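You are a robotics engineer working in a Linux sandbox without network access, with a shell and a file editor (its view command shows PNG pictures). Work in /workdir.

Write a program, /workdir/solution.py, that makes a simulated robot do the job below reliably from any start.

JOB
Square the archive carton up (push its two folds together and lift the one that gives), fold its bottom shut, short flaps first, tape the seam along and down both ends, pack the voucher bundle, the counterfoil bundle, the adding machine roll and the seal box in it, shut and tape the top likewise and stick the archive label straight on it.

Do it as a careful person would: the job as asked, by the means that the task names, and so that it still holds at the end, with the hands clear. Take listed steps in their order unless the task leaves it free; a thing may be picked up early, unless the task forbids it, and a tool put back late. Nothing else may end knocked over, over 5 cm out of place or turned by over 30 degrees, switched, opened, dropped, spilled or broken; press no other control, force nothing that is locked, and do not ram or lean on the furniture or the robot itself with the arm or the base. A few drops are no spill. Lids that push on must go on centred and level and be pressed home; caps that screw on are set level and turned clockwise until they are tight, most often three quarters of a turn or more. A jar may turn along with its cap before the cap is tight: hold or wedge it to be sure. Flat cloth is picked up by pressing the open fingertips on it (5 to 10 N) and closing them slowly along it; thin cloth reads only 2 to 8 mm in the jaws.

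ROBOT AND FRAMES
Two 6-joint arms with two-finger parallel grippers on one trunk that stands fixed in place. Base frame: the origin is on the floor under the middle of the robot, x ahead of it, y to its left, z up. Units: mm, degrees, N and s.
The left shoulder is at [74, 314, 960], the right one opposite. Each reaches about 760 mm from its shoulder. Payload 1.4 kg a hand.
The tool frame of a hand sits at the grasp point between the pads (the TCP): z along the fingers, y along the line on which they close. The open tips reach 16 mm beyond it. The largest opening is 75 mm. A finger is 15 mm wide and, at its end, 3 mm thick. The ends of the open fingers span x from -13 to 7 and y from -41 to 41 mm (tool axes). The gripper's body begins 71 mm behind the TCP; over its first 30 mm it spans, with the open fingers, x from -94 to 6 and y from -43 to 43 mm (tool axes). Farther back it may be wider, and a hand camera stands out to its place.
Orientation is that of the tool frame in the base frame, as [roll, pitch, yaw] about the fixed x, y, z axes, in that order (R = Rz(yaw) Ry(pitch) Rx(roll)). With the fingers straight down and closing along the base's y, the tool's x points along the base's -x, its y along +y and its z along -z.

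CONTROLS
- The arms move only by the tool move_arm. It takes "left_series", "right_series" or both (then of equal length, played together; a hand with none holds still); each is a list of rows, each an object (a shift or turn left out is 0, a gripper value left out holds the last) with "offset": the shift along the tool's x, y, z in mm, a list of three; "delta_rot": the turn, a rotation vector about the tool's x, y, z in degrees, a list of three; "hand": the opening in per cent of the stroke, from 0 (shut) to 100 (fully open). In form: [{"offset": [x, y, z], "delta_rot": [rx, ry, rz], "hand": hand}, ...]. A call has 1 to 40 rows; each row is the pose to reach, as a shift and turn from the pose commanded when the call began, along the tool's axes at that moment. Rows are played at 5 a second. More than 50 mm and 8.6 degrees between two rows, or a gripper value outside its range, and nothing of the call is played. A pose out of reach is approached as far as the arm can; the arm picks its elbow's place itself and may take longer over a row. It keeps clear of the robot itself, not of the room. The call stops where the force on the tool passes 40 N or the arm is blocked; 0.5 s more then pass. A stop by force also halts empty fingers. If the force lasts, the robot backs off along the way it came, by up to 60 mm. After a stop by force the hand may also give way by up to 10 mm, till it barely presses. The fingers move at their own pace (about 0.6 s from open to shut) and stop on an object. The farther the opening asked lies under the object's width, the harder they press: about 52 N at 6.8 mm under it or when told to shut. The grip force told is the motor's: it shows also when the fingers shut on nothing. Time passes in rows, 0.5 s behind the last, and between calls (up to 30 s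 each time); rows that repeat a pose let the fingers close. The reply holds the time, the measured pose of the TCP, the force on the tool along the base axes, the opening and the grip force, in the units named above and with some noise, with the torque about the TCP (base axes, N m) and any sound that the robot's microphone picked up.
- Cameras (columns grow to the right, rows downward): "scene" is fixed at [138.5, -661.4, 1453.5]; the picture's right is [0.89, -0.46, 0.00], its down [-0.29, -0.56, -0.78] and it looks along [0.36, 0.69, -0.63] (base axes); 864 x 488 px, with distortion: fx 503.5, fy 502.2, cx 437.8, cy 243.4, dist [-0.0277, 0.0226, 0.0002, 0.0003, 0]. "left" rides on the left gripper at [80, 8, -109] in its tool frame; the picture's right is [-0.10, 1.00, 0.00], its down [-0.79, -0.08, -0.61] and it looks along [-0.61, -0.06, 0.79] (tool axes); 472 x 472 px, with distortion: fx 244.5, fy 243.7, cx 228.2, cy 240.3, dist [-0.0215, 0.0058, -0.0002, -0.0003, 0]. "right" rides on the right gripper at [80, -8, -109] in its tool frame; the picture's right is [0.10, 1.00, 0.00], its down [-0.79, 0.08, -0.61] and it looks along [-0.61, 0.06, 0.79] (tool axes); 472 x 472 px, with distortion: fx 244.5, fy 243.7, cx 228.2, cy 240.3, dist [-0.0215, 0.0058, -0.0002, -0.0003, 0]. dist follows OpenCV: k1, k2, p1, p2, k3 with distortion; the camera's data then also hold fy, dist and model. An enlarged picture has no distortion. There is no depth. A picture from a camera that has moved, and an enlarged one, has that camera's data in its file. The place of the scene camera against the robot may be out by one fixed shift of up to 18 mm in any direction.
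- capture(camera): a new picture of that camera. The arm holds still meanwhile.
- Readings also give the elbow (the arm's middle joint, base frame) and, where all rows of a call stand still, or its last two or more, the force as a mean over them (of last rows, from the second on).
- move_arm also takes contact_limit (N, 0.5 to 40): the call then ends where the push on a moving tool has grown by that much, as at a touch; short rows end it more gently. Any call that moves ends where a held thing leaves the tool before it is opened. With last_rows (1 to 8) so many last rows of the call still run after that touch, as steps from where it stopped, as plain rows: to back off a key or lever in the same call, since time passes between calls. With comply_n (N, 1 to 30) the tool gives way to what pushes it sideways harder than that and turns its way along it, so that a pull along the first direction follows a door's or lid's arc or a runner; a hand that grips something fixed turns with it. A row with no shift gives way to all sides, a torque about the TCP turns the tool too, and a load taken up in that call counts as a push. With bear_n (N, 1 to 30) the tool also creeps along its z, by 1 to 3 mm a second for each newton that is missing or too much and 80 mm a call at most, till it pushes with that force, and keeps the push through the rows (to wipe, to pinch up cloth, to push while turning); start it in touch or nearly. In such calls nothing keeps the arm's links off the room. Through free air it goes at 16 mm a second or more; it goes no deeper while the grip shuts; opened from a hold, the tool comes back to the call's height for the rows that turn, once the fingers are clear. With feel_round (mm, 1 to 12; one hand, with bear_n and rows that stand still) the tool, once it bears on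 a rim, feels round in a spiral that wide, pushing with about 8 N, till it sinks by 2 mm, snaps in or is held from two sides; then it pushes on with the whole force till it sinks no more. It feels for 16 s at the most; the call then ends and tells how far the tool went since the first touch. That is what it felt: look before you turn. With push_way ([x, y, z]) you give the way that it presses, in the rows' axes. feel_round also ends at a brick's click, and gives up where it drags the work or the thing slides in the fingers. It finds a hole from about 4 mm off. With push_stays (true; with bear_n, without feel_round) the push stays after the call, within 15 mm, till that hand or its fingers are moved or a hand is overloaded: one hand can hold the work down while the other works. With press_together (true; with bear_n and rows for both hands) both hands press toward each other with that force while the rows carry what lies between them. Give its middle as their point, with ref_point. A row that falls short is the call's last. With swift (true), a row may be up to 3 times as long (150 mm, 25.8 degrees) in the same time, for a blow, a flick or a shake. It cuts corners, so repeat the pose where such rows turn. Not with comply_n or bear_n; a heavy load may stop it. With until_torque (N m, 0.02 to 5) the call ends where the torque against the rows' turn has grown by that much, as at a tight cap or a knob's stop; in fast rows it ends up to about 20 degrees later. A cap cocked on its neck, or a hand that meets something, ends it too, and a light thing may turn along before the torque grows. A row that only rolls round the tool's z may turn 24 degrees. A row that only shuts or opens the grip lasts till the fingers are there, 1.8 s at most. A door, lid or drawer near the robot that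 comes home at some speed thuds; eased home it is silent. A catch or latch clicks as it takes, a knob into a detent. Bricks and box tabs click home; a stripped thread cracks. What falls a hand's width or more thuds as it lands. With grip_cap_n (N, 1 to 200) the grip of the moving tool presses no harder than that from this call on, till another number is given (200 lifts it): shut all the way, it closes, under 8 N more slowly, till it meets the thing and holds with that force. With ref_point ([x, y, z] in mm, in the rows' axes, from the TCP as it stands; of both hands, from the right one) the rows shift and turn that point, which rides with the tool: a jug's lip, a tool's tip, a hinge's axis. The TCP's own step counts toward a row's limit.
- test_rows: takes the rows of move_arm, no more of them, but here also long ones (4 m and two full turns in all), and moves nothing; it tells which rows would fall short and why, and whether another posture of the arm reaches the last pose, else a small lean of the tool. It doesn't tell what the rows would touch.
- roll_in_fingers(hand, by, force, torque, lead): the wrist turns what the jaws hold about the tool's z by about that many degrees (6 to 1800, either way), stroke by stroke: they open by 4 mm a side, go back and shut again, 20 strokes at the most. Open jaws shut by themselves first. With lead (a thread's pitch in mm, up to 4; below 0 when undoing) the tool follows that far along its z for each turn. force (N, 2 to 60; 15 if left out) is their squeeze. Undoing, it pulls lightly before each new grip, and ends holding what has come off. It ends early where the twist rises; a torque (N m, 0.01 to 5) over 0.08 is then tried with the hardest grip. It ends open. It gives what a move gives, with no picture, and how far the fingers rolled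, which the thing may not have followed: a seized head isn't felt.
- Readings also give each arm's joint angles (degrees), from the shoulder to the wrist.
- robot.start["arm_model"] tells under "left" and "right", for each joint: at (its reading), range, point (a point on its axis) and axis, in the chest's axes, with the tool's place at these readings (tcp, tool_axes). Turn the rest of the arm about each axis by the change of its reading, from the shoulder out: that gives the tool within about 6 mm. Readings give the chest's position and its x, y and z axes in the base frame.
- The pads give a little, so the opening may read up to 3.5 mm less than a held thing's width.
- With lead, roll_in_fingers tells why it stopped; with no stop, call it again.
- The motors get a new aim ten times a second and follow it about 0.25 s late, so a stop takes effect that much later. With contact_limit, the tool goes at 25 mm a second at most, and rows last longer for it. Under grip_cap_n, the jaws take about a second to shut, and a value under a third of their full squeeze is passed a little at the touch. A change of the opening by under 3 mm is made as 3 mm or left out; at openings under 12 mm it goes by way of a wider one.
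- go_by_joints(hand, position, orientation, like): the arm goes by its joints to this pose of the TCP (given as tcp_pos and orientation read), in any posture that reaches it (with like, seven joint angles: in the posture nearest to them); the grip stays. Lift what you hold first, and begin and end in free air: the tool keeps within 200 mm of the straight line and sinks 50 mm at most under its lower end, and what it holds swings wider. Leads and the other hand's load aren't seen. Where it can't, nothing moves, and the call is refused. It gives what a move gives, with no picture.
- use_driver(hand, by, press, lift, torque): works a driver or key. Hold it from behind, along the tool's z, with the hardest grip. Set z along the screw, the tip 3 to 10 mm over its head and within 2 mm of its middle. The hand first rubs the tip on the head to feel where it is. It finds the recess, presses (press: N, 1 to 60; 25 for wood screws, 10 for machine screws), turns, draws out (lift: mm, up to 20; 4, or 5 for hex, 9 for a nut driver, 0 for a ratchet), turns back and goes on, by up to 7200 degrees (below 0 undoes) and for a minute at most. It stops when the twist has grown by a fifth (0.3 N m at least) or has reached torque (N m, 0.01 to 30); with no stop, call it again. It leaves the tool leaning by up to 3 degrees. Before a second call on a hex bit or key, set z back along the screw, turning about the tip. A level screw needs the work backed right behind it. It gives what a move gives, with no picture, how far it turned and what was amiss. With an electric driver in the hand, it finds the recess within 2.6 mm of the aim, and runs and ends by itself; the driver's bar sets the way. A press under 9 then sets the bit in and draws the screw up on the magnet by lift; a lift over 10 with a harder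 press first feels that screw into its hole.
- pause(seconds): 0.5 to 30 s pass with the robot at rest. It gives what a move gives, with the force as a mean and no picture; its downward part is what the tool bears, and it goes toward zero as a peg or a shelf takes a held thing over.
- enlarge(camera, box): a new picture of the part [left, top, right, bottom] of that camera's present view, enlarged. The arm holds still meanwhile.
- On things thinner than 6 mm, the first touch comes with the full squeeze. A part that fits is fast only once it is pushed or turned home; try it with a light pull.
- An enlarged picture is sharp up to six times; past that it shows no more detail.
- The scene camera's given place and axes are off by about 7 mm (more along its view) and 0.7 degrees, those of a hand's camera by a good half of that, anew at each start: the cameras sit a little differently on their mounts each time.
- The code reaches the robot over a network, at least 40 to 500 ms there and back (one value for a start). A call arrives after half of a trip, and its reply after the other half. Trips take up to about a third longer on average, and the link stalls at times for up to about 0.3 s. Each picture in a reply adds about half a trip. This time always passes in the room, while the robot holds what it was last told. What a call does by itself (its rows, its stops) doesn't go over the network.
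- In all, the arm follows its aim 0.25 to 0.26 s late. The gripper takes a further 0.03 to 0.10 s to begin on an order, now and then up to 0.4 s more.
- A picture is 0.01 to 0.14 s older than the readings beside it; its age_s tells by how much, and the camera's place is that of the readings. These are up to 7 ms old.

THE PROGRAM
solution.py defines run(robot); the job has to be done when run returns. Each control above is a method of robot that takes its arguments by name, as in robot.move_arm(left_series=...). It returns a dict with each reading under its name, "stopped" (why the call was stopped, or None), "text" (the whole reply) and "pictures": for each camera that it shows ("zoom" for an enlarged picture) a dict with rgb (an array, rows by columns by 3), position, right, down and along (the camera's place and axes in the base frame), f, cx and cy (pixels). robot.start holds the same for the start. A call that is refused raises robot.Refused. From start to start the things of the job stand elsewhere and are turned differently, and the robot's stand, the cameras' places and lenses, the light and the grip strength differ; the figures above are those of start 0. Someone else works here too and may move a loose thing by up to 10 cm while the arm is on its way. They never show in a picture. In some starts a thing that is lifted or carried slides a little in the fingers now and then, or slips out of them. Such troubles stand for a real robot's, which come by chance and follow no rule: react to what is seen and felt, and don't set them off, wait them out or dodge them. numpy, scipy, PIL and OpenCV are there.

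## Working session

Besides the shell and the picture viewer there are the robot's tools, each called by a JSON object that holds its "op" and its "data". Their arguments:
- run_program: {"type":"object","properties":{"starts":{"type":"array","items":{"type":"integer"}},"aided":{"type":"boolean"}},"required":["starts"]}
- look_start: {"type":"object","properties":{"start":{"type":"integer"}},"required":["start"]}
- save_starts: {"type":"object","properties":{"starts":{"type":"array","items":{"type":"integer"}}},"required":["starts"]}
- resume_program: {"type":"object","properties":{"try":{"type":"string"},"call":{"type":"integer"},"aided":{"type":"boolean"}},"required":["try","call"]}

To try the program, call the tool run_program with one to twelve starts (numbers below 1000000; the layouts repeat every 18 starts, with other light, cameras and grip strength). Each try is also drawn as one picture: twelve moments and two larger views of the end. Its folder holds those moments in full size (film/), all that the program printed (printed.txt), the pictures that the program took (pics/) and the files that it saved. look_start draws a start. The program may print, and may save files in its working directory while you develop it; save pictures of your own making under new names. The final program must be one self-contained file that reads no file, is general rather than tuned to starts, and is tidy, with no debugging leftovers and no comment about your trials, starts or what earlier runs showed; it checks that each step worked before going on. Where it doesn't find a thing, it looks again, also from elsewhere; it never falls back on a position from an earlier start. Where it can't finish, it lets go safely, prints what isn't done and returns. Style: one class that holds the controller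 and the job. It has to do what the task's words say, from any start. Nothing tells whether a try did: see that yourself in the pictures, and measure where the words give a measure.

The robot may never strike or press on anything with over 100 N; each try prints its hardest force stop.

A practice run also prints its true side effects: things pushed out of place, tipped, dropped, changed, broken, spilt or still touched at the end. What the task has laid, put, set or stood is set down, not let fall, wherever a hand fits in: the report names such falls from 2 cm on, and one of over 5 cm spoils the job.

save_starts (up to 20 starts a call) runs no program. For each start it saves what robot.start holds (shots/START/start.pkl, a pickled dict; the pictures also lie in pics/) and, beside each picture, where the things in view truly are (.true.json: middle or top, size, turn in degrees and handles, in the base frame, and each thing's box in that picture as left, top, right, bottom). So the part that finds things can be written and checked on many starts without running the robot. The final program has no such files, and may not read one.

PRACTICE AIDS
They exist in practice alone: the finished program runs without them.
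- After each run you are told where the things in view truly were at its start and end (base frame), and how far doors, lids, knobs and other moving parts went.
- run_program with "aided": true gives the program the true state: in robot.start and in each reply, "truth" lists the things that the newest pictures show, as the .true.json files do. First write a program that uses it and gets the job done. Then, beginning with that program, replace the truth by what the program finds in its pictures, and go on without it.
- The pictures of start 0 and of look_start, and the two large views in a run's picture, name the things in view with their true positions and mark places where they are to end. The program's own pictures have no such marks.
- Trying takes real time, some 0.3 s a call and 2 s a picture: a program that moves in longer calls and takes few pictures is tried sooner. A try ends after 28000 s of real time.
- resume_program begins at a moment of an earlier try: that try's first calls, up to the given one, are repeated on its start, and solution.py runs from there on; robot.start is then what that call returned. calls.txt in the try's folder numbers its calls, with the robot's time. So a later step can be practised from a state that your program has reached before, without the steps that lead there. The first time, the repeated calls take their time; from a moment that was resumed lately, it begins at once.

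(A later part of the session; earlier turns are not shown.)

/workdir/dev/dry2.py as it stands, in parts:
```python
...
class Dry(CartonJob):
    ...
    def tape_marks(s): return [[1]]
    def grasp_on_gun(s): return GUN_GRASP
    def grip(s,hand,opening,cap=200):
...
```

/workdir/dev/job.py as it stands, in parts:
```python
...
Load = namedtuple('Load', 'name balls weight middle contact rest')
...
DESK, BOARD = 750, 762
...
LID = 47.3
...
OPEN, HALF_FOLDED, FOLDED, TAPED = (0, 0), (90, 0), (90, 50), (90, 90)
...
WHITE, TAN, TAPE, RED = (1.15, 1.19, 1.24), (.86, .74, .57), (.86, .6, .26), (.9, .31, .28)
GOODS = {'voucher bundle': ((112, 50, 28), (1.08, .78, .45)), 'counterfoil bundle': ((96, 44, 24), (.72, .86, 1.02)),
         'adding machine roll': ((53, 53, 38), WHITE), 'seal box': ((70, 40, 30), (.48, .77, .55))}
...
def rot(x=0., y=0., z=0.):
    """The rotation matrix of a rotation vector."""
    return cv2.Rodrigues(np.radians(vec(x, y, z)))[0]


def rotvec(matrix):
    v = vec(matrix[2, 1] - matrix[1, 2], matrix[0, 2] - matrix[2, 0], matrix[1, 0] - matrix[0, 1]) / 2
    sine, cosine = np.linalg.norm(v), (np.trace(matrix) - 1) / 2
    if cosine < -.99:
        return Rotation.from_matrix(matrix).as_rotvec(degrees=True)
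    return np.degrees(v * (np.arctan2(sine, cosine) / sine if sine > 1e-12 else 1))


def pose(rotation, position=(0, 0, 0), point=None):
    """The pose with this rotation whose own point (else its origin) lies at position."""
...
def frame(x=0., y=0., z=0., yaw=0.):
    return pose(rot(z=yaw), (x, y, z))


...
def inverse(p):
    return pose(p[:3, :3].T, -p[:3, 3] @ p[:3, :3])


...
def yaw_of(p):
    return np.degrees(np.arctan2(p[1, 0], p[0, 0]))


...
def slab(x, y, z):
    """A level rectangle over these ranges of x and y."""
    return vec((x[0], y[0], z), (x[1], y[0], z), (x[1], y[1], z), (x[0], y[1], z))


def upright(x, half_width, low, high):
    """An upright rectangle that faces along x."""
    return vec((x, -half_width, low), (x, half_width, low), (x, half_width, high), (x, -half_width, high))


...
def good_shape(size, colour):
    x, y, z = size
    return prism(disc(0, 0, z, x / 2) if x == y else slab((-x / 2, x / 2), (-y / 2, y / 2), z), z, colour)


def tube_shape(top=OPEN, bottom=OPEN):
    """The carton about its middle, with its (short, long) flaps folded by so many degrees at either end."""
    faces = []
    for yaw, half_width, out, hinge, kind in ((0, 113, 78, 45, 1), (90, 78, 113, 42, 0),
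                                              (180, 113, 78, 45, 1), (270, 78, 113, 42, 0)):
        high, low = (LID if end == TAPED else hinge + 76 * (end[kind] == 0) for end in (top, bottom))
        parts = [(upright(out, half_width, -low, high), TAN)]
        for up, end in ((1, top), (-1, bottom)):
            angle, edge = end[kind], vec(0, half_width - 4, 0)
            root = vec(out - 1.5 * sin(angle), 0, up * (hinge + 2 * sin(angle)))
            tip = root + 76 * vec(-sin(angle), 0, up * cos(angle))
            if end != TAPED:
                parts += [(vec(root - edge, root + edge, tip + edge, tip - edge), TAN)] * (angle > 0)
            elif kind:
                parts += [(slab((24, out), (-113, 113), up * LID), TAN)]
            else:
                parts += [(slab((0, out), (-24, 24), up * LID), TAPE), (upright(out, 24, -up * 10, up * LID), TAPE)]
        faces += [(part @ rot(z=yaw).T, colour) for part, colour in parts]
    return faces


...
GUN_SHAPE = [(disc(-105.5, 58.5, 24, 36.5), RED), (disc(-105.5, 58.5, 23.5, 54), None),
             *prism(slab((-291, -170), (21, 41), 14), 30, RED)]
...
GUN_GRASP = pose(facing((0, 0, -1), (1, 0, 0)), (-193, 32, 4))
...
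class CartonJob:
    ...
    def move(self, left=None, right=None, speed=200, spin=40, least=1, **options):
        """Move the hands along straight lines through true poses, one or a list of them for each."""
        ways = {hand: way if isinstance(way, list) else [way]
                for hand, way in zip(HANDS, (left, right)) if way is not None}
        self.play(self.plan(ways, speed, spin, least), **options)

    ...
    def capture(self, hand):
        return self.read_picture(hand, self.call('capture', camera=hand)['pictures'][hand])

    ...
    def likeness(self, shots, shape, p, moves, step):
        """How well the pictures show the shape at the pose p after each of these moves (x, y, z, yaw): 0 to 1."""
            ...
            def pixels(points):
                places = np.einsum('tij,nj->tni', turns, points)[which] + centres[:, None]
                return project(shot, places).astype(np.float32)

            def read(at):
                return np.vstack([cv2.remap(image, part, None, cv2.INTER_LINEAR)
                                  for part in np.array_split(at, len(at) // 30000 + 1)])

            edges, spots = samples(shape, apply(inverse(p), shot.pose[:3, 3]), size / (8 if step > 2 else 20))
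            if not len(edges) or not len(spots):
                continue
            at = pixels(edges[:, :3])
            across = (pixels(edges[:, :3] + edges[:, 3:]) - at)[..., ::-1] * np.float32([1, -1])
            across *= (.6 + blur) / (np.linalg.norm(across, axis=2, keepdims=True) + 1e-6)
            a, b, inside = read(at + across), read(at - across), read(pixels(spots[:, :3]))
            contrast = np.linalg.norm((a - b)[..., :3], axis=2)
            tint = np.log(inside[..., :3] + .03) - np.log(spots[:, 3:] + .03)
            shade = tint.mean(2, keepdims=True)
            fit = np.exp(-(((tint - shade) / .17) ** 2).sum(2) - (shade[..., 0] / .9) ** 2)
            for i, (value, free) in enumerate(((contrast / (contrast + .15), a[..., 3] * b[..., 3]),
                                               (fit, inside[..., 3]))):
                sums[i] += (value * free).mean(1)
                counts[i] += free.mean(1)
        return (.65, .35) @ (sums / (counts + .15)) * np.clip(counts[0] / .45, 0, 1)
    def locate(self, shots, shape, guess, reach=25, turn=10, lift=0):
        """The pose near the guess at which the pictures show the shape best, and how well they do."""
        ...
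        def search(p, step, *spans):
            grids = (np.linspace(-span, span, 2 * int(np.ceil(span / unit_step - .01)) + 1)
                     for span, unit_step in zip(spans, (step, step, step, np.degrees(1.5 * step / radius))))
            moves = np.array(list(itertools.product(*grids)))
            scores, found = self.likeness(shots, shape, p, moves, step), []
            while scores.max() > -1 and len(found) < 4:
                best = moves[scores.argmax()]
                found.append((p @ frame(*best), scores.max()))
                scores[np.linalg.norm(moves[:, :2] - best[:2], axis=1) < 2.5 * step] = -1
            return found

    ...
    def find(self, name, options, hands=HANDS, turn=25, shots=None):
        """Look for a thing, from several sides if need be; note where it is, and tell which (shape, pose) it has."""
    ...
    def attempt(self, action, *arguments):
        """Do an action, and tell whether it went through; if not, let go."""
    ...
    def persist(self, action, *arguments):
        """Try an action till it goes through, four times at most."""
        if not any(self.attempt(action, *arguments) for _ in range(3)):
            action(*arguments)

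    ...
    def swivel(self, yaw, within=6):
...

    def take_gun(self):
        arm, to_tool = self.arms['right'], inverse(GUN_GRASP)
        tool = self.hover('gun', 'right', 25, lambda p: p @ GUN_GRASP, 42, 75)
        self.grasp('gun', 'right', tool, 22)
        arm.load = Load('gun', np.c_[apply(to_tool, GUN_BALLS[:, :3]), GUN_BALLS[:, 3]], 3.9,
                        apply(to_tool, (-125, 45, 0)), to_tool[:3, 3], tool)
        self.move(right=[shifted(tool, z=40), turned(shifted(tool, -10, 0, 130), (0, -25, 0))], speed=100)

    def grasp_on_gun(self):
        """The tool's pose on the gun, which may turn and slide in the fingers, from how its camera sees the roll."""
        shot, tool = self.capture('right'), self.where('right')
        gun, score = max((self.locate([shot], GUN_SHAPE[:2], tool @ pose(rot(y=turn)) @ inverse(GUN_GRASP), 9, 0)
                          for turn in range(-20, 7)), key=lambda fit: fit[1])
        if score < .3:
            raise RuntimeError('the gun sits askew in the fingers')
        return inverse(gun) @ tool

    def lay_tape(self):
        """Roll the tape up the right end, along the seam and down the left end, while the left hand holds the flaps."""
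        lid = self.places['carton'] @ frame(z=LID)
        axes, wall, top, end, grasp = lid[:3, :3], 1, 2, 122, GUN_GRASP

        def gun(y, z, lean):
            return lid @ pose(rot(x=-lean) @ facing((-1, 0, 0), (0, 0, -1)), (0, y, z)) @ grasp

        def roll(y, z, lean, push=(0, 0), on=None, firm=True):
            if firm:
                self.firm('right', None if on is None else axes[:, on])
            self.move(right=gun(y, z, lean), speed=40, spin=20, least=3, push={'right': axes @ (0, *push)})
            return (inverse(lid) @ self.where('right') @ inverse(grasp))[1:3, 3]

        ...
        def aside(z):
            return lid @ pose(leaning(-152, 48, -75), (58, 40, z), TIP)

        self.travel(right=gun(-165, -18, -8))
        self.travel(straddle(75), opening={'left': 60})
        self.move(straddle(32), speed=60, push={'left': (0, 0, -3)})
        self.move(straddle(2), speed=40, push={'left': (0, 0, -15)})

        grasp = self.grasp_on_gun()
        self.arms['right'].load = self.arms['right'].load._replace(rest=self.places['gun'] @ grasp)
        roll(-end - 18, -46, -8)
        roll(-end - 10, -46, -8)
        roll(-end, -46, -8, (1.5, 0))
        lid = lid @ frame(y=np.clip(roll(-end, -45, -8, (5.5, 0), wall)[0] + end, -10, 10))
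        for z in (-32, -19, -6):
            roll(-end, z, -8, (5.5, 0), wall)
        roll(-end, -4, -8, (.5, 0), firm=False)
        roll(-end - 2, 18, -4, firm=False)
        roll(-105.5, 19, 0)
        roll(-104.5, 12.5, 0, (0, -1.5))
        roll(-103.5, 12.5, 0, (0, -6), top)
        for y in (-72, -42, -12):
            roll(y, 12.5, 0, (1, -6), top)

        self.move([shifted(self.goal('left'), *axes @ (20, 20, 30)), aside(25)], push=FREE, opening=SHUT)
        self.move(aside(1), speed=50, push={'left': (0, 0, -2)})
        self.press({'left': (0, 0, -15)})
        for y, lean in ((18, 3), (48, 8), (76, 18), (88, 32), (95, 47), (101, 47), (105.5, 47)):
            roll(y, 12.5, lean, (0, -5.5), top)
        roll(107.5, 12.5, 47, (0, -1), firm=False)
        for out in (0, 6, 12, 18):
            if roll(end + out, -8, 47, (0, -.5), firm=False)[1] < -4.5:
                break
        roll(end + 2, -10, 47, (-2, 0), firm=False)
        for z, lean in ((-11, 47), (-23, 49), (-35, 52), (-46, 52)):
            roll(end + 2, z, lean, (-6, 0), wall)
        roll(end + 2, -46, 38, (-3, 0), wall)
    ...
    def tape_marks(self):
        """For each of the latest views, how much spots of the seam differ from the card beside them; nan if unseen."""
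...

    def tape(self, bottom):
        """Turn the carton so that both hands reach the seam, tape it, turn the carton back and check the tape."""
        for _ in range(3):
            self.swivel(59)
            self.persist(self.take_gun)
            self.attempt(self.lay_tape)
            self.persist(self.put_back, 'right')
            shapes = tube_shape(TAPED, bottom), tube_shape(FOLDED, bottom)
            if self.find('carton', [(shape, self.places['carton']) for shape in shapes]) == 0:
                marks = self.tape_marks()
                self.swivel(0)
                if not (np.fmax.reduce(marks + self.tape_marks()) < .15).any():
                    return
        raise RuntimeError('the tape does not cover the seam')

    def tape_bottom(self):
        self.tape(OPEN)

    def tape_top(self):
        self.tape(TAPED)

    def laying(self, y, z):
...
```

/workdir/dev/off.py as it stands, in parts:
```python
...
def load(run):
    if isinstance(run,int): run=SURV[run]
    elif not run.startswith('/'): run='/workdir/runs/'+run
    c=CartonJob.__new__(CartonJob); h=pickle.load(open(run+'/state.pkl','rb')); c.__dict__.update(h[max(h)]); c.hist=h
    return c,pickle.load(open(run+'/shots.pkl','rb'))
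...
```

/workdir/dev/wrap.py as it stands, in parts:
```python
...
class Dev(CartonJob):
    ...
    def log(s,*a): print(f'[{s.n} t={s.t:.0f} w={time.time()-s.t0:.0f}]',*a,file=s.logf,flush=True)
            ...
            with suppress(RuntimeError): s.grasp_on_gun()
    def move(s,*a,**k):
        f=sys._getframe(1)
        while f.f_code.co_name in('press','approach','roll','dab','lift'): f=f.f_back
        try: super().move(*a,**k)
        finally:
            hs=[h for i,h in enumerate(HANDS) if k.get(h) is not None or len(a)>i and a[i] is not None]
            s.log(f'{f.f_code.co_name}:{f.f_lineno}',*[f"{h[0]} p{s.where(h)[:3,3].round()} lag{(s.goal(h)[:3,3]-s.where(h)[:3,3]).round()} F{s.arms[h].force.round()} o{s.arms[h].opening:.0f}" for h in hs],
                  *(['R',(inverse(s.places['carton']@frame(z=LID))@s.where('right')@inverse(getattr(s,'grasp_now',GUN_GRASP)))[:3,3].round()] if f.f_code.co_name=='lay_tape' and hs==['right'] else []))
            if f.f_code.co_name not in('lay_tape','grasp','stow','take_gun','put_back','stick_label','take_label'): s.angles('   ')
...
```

```bash
cd /workdir; python - <<'E'
def edit(p,*pairs):
    s=open(p).read()
    for a,b in pairs:
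        assert s.count(a)==1,(a,s.count(a)); s=s.replace(a,b)
    open(p,'w').write(s)
edit('src/d_sight.py',
('''            def read(at):
                return np.vstack([cv2.remap(image, part, None, cv2.INTER_LINEAR)
                                  for part in np.array_split(at, len(at) // 30000 + 1)])

''',''),
('''            a, b, inside = read(at + across), read(at - across), read(pixels(spots[:, :3]))
''','''            a, b, inside = (cv2.remap(image, where, None, cv2.INTER_LINEAR)
                            for where in (at + across, at - across, pixels(spots[:, :3])))
'''),
('''            moves = np.array(list(itertools.product(*grids)))
            scores, found = self.likeness(shots, shape, p, moves, step), []
''','''            moves, found = np.array(list(itertools.product(*grids))), []
            scores = np.concatenate([self.likeness(shots, shape, p, part, step)
                                     for part in np.array_split(moves, len(moves) // 3000 + 1)])
'''))
edit('src/a_shapes.py',
('''                parts += [(slab((0, out), (-24, 24), up * LID), TAPE), (upright(out, 24, -up * 10, up * LID), TAPE)]
''','''                parts += [(upright(out, 24, -up * 10, up * LID), TAPE)]
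                parts += [(slab((-out, out), (-24, 24), up * LID), TAPE)] * (yaw == 90)
'''))
s=open('src/g_tape.py').read()
a=s.index('    def grasp_on_gun(self):'); b=s.index('    def lay_tape(self):')
s=s[:a]+s[b:]
open('src/g_tape.py','w').write(s)
edit('src/g_tape.py',
('''    def take_gun(self):
''','''    def gun_in_hand(self, before):
        """The gun's pose in the tool frame, by how the hand's camera sees its roll; it may turn and slide there."""
        shot, tool = self.capture('right'), self.where('right')
        fits = [self.locate([shot], GUN_SHAPE[:2], tool @ pose(rot(y=turn)) @ before, 9, 0) for turn in range(-20, 7)]
        gun, score = max(fits, key=lambda fit: fit[1])
        return inverse(tool) @ gun if score > .3 else before

    def take_gun(self):
'''),
('''        arm.load = Load('gun',''','''        self.places['gun in hand'] = self.gun_in_hand(to_tool)
        arm.load = Load('gun','''),
('''        grasp = self.grasp_on_gun()
''','''        grasp = grasp @ self.places['gun in hand'] @ inverse(self.gun_in_hand(self.places['gun in hand']))
'''),
('roll(-103.5, 12.5, 0, (0, -6), top)','roll(-103.5, 12.5, 0, (0, -7), top)'),
('roll(y, 12.5, 0, (1, -6), top)','roll(y, 12.5, 0, (1, -7), top)'),
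('roll(y, 12.5, lean, (0, -5.5), top)','roll(y, 12.5, lean, (0, -7), top)'),
)
s=open('src/g_tape.py').read()
a=s.index('    def tape(self, bottom):'); b=s.index('    def tape_bottom(self):')
s=s[:a]+'''    def tape(self, bottom):
        """Turn the carton so that both hands reach the seam, tape it, and check the tape before and after turning back."""
        def covered(marks):
            return not (np.fmax.reduce(marks) < .15).any()

        shapes = tube_shape(TAPED, bottom), tube_shape(FOLDED, bottom)
        for _ in range(4):
            self.swivel(59)
            self.persist(self.take_gun)
            self.attempt(self.lay_tape)
            self.persist(self.put_back, 'right')
            self.find('carton', [(shape, self.places['carton']) for shape in shapes])
            marks = self.tape_marks()
            if covered(marks):
                self.shapes['carton'] = shapes[0]
                self.swivel(0)
                if covered(marks + self.tape_marks()):
                    return
        raise RuntimeError('the tape does not cover the seam')

'''+s[b:]
open('src/g_tape.py','w').write(s)
s=open('dev/wrap.py').read()
a=s.index('    def grasp_on_gun(s):'); b=s.index('    def move(s,*a,**k):')
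s=s[:a]+'''    def gun_in_hand(s,before):
        s.top=0; g=super().gun_in_hand(before); d=GUN_GRASP@g@inverse(before)@inverse(GUN_GRASP); s.grasp_now=GUN_GRASP@before@inverse(g)
        s.log('SLIDE roller',d[:3,3],'turn',rotvec(d[:3,:3])[1].round(),'score %.2f'%s.top); return g
'''+s[b:]
open('dev/wrap.py','w').write(s)
E
sed -i 's/    def grasp_on_gun(s): return GUN_GRASP/    def gun_in_hand(s,b): return b/' dev/dry2.py; bash dev/full.sh
cat > /tmp/m1.py <<'E'
import sys,resource; sys.path.insert(0,'/workdir/dev')
from off import *
c,shots=load('093_start102'); S=shots[:20]; S=[S[i] for i in (0, 1, 2, 3, 4, 5, 6, 7, 10, 11, -2, -1)]
print(resource.getrusage(0).ru_maxrss/1024)
t=time.time(); print(c.locate(S,good_shape(*GOODS['seal box']),frame(510,270,BOARD),200,90)[1],time.time()-t,resource.getrusage(0).ru_maxrss/1024)
E
python /tmp/m1.py; cp dev/job.py /tmp/job_new.py; cat src_091/[a-z]_*.py > dev/job.py; python /tmp/m1.py; cp /tmp/job_new.py dev/job.py
cat > /tmp/c2.py <<'E'
import sys,re; sys.path.insert(0,'/workdir/dev')
from off import *
for run in sorted(glob.glob('/workdir/runs/093_start*')):
    if run.endswith('94'): continue
    c,shots=load(run); finds=pickle.load(open(run+'/finds.pkl','rb')); out=[]
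    for f in finds:
        if len(f[2][0][0])>12 and f[4][2][2,3]>790 and abs(yaw_of(f[2][0][1])-59)<15 and f[4][2][1,3]>-200:
            S=[s for s in shots if s.n in f[1]]; b=OPEN if f[4][2][2,3]>850 else TAPED
            r=[c.locate(S,tube_shape(t,b),f[4][2],8,4)[1] for t in (TAPED,FOLDED)]
            out.append('%s %.2f/%.2f'%('post' if len(f[2])==2 else 'pre',*r))
    print(run[-3:],' | '.join(out))
E
python /tmp/c2.py
```

```text
210.45703125
0.5197253368900697 8.756014585494995 271.9140625
209.4375
0.5197253368900697 9.812597513198853 768.171875
102 pre 0.34/0.46 | post 0.49/0.44
t69 pre 0.35/0.45 | post 0.52/0.43
t81 pre 0.35/0.46 | post 0.53/0.42
t85 pre 0.32/0.42 | post 0.46/0.38
t86 pre 0.35/0.43 | post 0.45/0.42
t90 pre 0.33/0.43 | post 0.52/0.44
t91 pre 0.31/0.45 | post 0.51/0.43
t92 pre 0.33/0.44 | post 0.43/0.43 | post 0.43/0.42 | post 0.42/0.42
t96 pre 0.36/0.45 | post 0.52/0.44
```

```bash
cd /workdir; ls; ls src dev; wc -l src/*.py
```

```text
all_scenes.png
dev
pics
runs
sheet.png
shots
solution.py
src
src_084
src_085
src_091
start0
dev:
__pycache__
ba.py
ba2.py
base.py
build.sh
cal.py
cal16.pkl
cal2.py
cal3.py
cal_16.pkl
design.py
dry.py
dry2.py
fit.py
free.py
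full.sh
grid.py
job.py
kin.py
lg.sh
off.py
opt.py
res.sh
sfm.py
sheet.py
short.sh
snd.py
steps.py
table.py
tapechk.py
tcal.py
tloc.py
tp.py
true16.pkl
vis.py
wrap.py

src:
a_head.py
a_shapes.py
b_motion.py
c_calibration.py
d_sight.py
e_erect.py
f_fold.py
g_tape.py
z_tail.py
  192 src/a_head.py
  101 src/a_shapes.py
  420 src/b_motion.py
  112 src/c_calibration.py
  155 src/d_sight.py
  205 src/e_erect.py
  198 src/f_fold.py
  200 src/g_tape.py
    3 src/z_tail.py
 1586 total
```

```bash
cd /workdir; cat src/a_head.py src/a_shapes.py
```

```text
"""Erect, pack, tape and label the archive carton with two soft arms.

Units are mm, degrees and N. A pose is a 4 x 4 matrix in the base frame. The carton's frame
is level and lies at its middle, with y along its length.
"""
import itertools
from collections import namedtuple
from contextlib import suppress
from types import SimpleNamespace

import cv2
import numpy as np
from scipy.ndimage import map_coordinates
from scipy.spatial.distance import cdist
from scipy.spatial.transform import Rotation

HANDS = ('left', 'right')
SIDE = {'left': 1, 'right': -1}
OTHER = {'left': 'right', 'right': 'left'}
SHUT = dict.fromkeys(HANDS, 0)
FREE = dict.fromkeys(HANDS, (0, 0, 0))
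TIP = (0, 0, 14)

# Arm: degrees per N m that the servos give and that the links bend unseen by the readings; the gears' play.
GIVE = np.degrees(1 / np.array([80, 80, 80, 12, 10.5, 10]))
FLEX = np.array([0, .055, .05, .3, .5, 0])
PLAY = np.array([0, 0, 0, .18, .14, 0])
# The arm is unsteady with its elbow straighter than this.
LEAST_ELBOW = 32
POSTURES = ([0, 40, 90, 0, 90, 0], [0, 40, 90, 0, 90, 90], [0, 40, 90, 0, 90, -90],
            [0, 60, 60, -40, 30, 0], [0, 60, 60, -40, 150, 0])
PARKED = np.array([-15., 10, 100, 65, 90, 0])
# Postures from which either arm sees the desk.
SURVEY = ([41, -14, 87, 79, 117, 90], [-42, 39, 85, 84, 28, 90], [-53, 19, 109, 81, 27, 58],
          [64, -18, 131, 76, 154, -42], [-7, 9, 148, -65, 55, -53], [-54, -23, 104, 68, 26, -90],
          [-20, 20, 103, 79, 35, -111], [5, 20, 95, 62, 90, 0])
# Balls (x, y, z, radius) that fill a finger and the gripper's body, in the tool frame.
FINGER = np.array([[2, 0, 11, 4], [0, 0, -2, 7], [-2, 0, -18, 9], [-20, 0, -16, 7], [-4, 0, -38, 11],
                   [-26, 0, -38, 11], [-46, 0, -38, 9], [-70, 0, -54, 11]], float)
PALM = np.array([[x, y, -77, 17] for x in (-77, -43, -9) for y in (-28, 0, 28)]
                + [[-44, 0, z, 30] for z in (-110, -140, -170)] + [[-44, y, -108, 12] for y in (-38, 38)]
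                + [[84, 0, -116, 20], [55, 0, -116, 10], [30, 0, -118, 10], [5, 0, -120, 10]], float)
# What a hand holds, in the tool frame: balls that fill it, its weight and where that acts, and its working point.
# It was taken at the pose rest.
Load = namedtuple('Load', 'name balls weight middle contact rest')
NO_LOAD = Load(None, np.zeros((0, 4)), 0, (0, 0, 0), (0, 0, 12), None)

DESK, BOARD = 750, 762
# Heights of the carton's middle: lying, standing on its open flaps, and standing on its shut bottom.
LYING, ON_FLAPS, UPRIGHT = DESK + 77, DESK + 121.3, DESK + 47.3
LID = 47.3
# An end of the carton: how far its (short, long) flaps are folded.
OPEN, HALF_FOLDED, FOLDED, TAPED = (0, 0), (90, 0), (90, 50), (90, 90)
# Colours as parts of the leaflet's white.
WHITE, TAN, TAPE, RED = (1.15, 1.19, 1.24), (.86, .74, .57), (.86, .6, .26), (.9, .31, .28)
GOODS = {'voucher bundle': ((112, 50, 28), (1.08, .78, .45)), 'counterfoil bundle': ((96, 44, 24), (.72, .86, 1.02)),
         'adding machine roll': ((53, 53, 38), WHITE), 'seal box': ((70, 40, 30), (.48, .77, .55))}
# Their places in the carton (x, y, height over its floor), and how the hand leans to set them there.
BERTHS = dict(zip(GOODS, ((33, 5, 0, 10), (-25, 5, 0, -6), (31, 12, 28, 8), (-25, 8, 24, -5))))


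def vec(*values):
    return np.array(values, float)


def unit(v):
    v = np.asarray(v, float)
    return v / np.linalg.norm(v, axis=-1, keepdims=True)


def cross(a, b):
    return vec(a[1] * b[2] - a[2] * b[1], a[2] * b[0] - a[0] * b[2], a[0] * b[1] - a[1] * b[0])


def sin(degrees):
    return np.sin(np.radians(degrees))


def cos(degrees):
    return np.cos(np.radians(degrees))


def rot(x=0., y=0., z=0.):
    """The rotation matrix of a rotation vector."""
    return cv2.Rodrigues(np.radians(vec(x, y, z)))[0]


def rotvec(matrix):
    v = vec(matrix[2, 1] - matrix[1, 2], matrix[0, 2] - matrix[2, 0], matrix[1, 0] - matrix[0, 1]) / 2
    sine, cosine = np.linalg.norm(v), (np.trace(matrix) - 1) / 2
    if cosine < -.99:
        return Rotation.from_matrix(matrix).as_rotvec(degrees=True)
    return np.degrees(v * (np.arctan2(sine, cosine) / sine if sine > 1e-12 else 1))


def pose(rotation, position=(0, 0, 0), point=None):
    """The pose with this rotation whose own point (else its origin) lies at position."""
    result = np.eye(4)
    result[:3, :3], result[:3, 3] = rotation, position
    if point is not None:
        result[:3, 3] -= rotation @ vec(*point)
    return result


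def frame(x=0., y=0., z=0., yaw=0.):
    return pose(rot(z=yaw), (x, y, z))


def nudge(six):
    return pose(rot(*six[:3]), six[3:6])


def inverse(p):
    return pose(p[:3, :3].T, -p[:3, 3] @ p[:3, :3])


def apply(p, points):
    return np.asarray(points, float) @ p[:3, :3].T + p[:3, 3]


def yaw_of(p):
    return np.degrees(np.arctan2(p[1, 0], p[0, 0]))


def shifted(p, x=0., y=0., z=0.):
    return frame(x, y, z) @ p


def backed(p, distance):
    """A tool pose drawn back along its fingers."""
    return p @ frame(z=-distance)


def turned(p, vector):
    """A pose turned about its own origin by a rotation vector in base axes."""
    return pose(rot(*vector) @ p[:3, :3], p[:3, 3])


def blend(a, b, t):
    turn = rot(*rotvec(a[:3, :3].T @ b[:3, :3]) * t)
    return pose(a[:3, :3] @ turn, a[:3, 3] * (1 - t) + b[:3, 3] * t)


def apart(a, b):
    """The distance and the angle between two poses."""
    return vec(np.linalg.norm(a[:3, 3] - b[:3, 3]), np.linalg.norm(rotvec(a[:3, :3].T @ b[:3, :3])))


def facing(z, x):
    """The rotation with this z axis whose x axis is as near to x as can be."""
    z, x = unit(z), vec(*x)
    x = unit(x - z * (x @ z))
    return np.c_[x, cross(z, x), z]


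def leaning(heading, lean, roll=0.):
    """Fingers that point down and, by the angle lean, toward heading; unrolled, the camera is below."""
    return rot(z=heading) @ rot(y=-lean) @ np.diag([-1., 1, -1]) @ rot(z=roll)


def both(function):
    return {hand: function(hand) for hand in HANDS}


def project(shot, points):
    """The pixels at which a picture shows points."""
    local = (np.asarray(points, float) - shot.pose[:3, 3]) @ shot.pose[:3, :3]
    depth = np.maximum(local[..., 2], 1e-3)
    x, y = np.clip(local[..., 0] / depth, -3, 3), np.clip(local[..., 1] / depth, -3, 3)
    k1, k2, p1, p2 = shot.dist[:4]
    r = x * x + y * y
    gain = 1 + k1 * r + k2 * r * r
    return np.stack([shot.lens[0, 2] + shot.lens[0, 0] * (x * gain + 2 * p1 * x * y + p2 * (r + 2 * x * x)),
                     shot.lens[1, 2] + shot.lens[1, 1] * (y * gain + p1 * (r + 2 * y * y) + 2 * p2 * x * y)], -1)


def rectify(shot, image, plane, size, step):
    """An image of a picture as it looks on the xy plane of a pose, at step mm a pixel."""
    u, v = np.meshgrid(np.arange(0, size[0], step), np.arange(0, size[1], step))
    pixels = project(shot, apply(plane, np.stack([u, v, 0 * u], -1))).astype(np.float32)
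    return cv2.remap(image, pixels[..., 0], pixels[..., 1], cv2.INTER_LINEAR)


def least_squares(errors, x, prior, sigma, scale, rounds):
    """Robust Gauss-Newton fit of errors(x), drawn toward a prior; also the errors that are left."""
    x, sigma = np.array(x, float), np.asarray(sigma, float)
    for _ in range(rounds):
        error = errors(x)
        slope = np.array([(errors(x + step) - error) / 1e-3 for step in 1e-3 * np.eye(len(x))])
        weighted = slope / (1 + (error / scale) ** 2)
        x -= np.linalg.solve(weighted @ slope.T + np.diag(sigma ** -2.), weighted @ error + (x - prior) / sigma ** 2)
    return x, errors(x)


def slab(x, y, z):
    """A level rectangle over these ranges of x and y."""
    return vec((x[0], y[0], z), (x[1], y[0], z), (x[1], y[1], z), (x[0], y[1], z))


def upright(x, half_width, low, high):
    """An upright rectangle that faces along x."""
    return vec((x, -half_width, low), (x, half_width, low), (x, half_width, high), (x, -half_width, high))


def disc(x, y, z, radius):
    angles = np.arange(0, 360, 22.5)
    return np.c_[x + radius * cos(angles), y + radius * sin(angles), 0 * angles + z]


def prism(top, height, colour):
    """The faces of a solid, each with its colour; only the top's is known."""
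    bottom = top - (0, 0, height)
    return [(top, colour)] + [(vec(top[i - 1], top[i], bottom[i], bottom[i - 1]), None) for i in range(len(top))]


def good_shape(size, colour):
    x, y, z = size
    return prism(disc(0, 0, z, x / 2) if x == y else slab((-x / 2, x / 2), (-y / 2, y / 2), z), z, colour)


def tube_shape(top=OPEN, bottom=OPEN):
    """The carton about its middle, with its (short, long) flaps folded by so many degrees at either end."""
    faces = []
    for yaw, half_width, out, hinge, kind in ((0, 113, 78, 45, 1), (90, 78, 113, 42, 0),
                                              (180, 113, 78, 45, 1), (270, 78, 113, 42, 0)):
        high, low = (LID if end == TAPED else hinge + 76 * (end[kind] == 0) for end in (top, bottom))
        parts = [(upright(out, half_width, -low, high), TAN)]
        for up, end in ((1, top), (-1, bottom)):
            angle, edge = end[kind], vec(0, half_width - 4, 0)
            root = vec(out - 1.5 * sin(angle), 0, up * (hinge + 2 * sin(angle)))
            tip = root + 76 * vec(-sin(angle), 0, up * cos(angle))
            if end != TAPED:
                parts += [(vec(root - edge, root + edge, tip + edge, tip - edge), TAN)] * (angle > 0)
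            elif kind:
                parts += [(slab((24, out), (-113, 113), up * LID), TAN)]
            else:
                parts += [(upright(out, 24, -up * 10, up * LID), TAPE)]
                parts += [(slab((-out, out), (-24, 24), up * LID), TAPE)] * (yaw == 90)
        faces += [(part @ rot(z=yaw).T, colour) for part, colour in parts]
    return faces


def placed(shape, p):
    return [(apply(p, face), colour) for face, colour in shape]


def corners(shape):
    return np.vstack([face for face, _ in shape])


def lying(shape):
    """A shape laid down with its top toward the robot."""
    return placed(shape, pose(rot(y=-90)))


# The leaflet leans back, about here, behind the place of work.
LEAFLET = pose(facing((-cos(31), 0, sin(31)), (0, -1, 0)), (735, -80, 883))
LEAFLET_SHAPE = [(slab((-210, 210), (-151, 151), 0), (1, 1, 1))]
FLAT_SHAPE = [(slab(x, y, z), TAN) for x, y, z in (
    ((-45, 45), (-260, -40), 12), ((-121, -45), (-258, -42), 12), ((45, 121), (-258, -42), 12),
    ((-42, 42), (-40, 110), 9), ((-118, -42), (-38, 108), 9), ((42, 118), (-38, 108), 9),
    ((-121, 121), (-108, 108), 2), ((-118, 118), (-258, -112), 3))]
LABEL_SHAPE = [(slab((-57, 57), (-38, 38), 0), WHITE)]
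# The leaflet shows the label on one of the long flaps.
LABEL_SEAT = frame(37, 0, LID)
GUN_SHAPE = [(disc(-105.5, 58.5, 24, 36.5), RED), (disc(-105.5, 58.5, 23.5, 54), None),
             *prism(slab((-291, -170), (21, 41), 14), 30, RED)]
GUN_BALLS = vec((0, 0, -12, 16), (0, 0, 12, 16), (-12, 24, 0, 14), (-105, 57, 0, 54), (-240, 32, 0, 22),
                (-280, 32, 0, 25), (-50, 20, 0, 26))
GUN_GRASP = pose(facing((0, 0, -1), (1, 0, 0)), (-193, 32, 4))
FINGER_EDGES = np.vstack([np.linspace(vec(*a) * (1, side, 1), vec(*b) * (1, side, 1), 40) for side in (1, -1)
                          for a, b in (((7, 3, 15), (7, 20, -60)), ((-2, 3, 14), (-57, 12, -40)))])


def samples(shape, eye, spacing):
    """Points that the eye sees on the shape's edges, with their directions, and on its faces, with their colours."""
    edges, spots = [], []
    for face, colour in shape:
        for a, b in zip(face, np.roll(face, 1, axis=0)):
            count = max(1, round(np.linalg.norm(b - a) / spacing))
            edges += [[*a + (b - a) * (i + .5) / count, *unit(b - a)] for i in range(count)]
        if colour is not None:
            spots += [[*face.mean(0) + part * (corner - face.mean(0)), *colour]
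                      for corner in face[::len(face) // 4] for part in (.45, .8)]
    points = np.array(edges + spots)
    seen, sights = np.ones(len(points), bool), points[:, :3] - eye
    for face, _ in shape:
        normal = unit(cross(face[1] - face[0], face[2] - face[1]))
        depth = (face[0] - eye) @ normal / (sights @ normal + 1e-9)
        inward = unit(np.cross(normal, np.roll(face, -1, axis=0) - face))
        inside = ((eye + sights * depth[:, None]) @ inward.T - (face * inward).sum(1)).min(1) > 0
        seen &= ~(inside & ((1 - depth) * abs(sights @ normal) > 1.8))
    return points[:len(edges)][seen[:len(edges)]], points[len(edges):][seen[len(edges):]]
```

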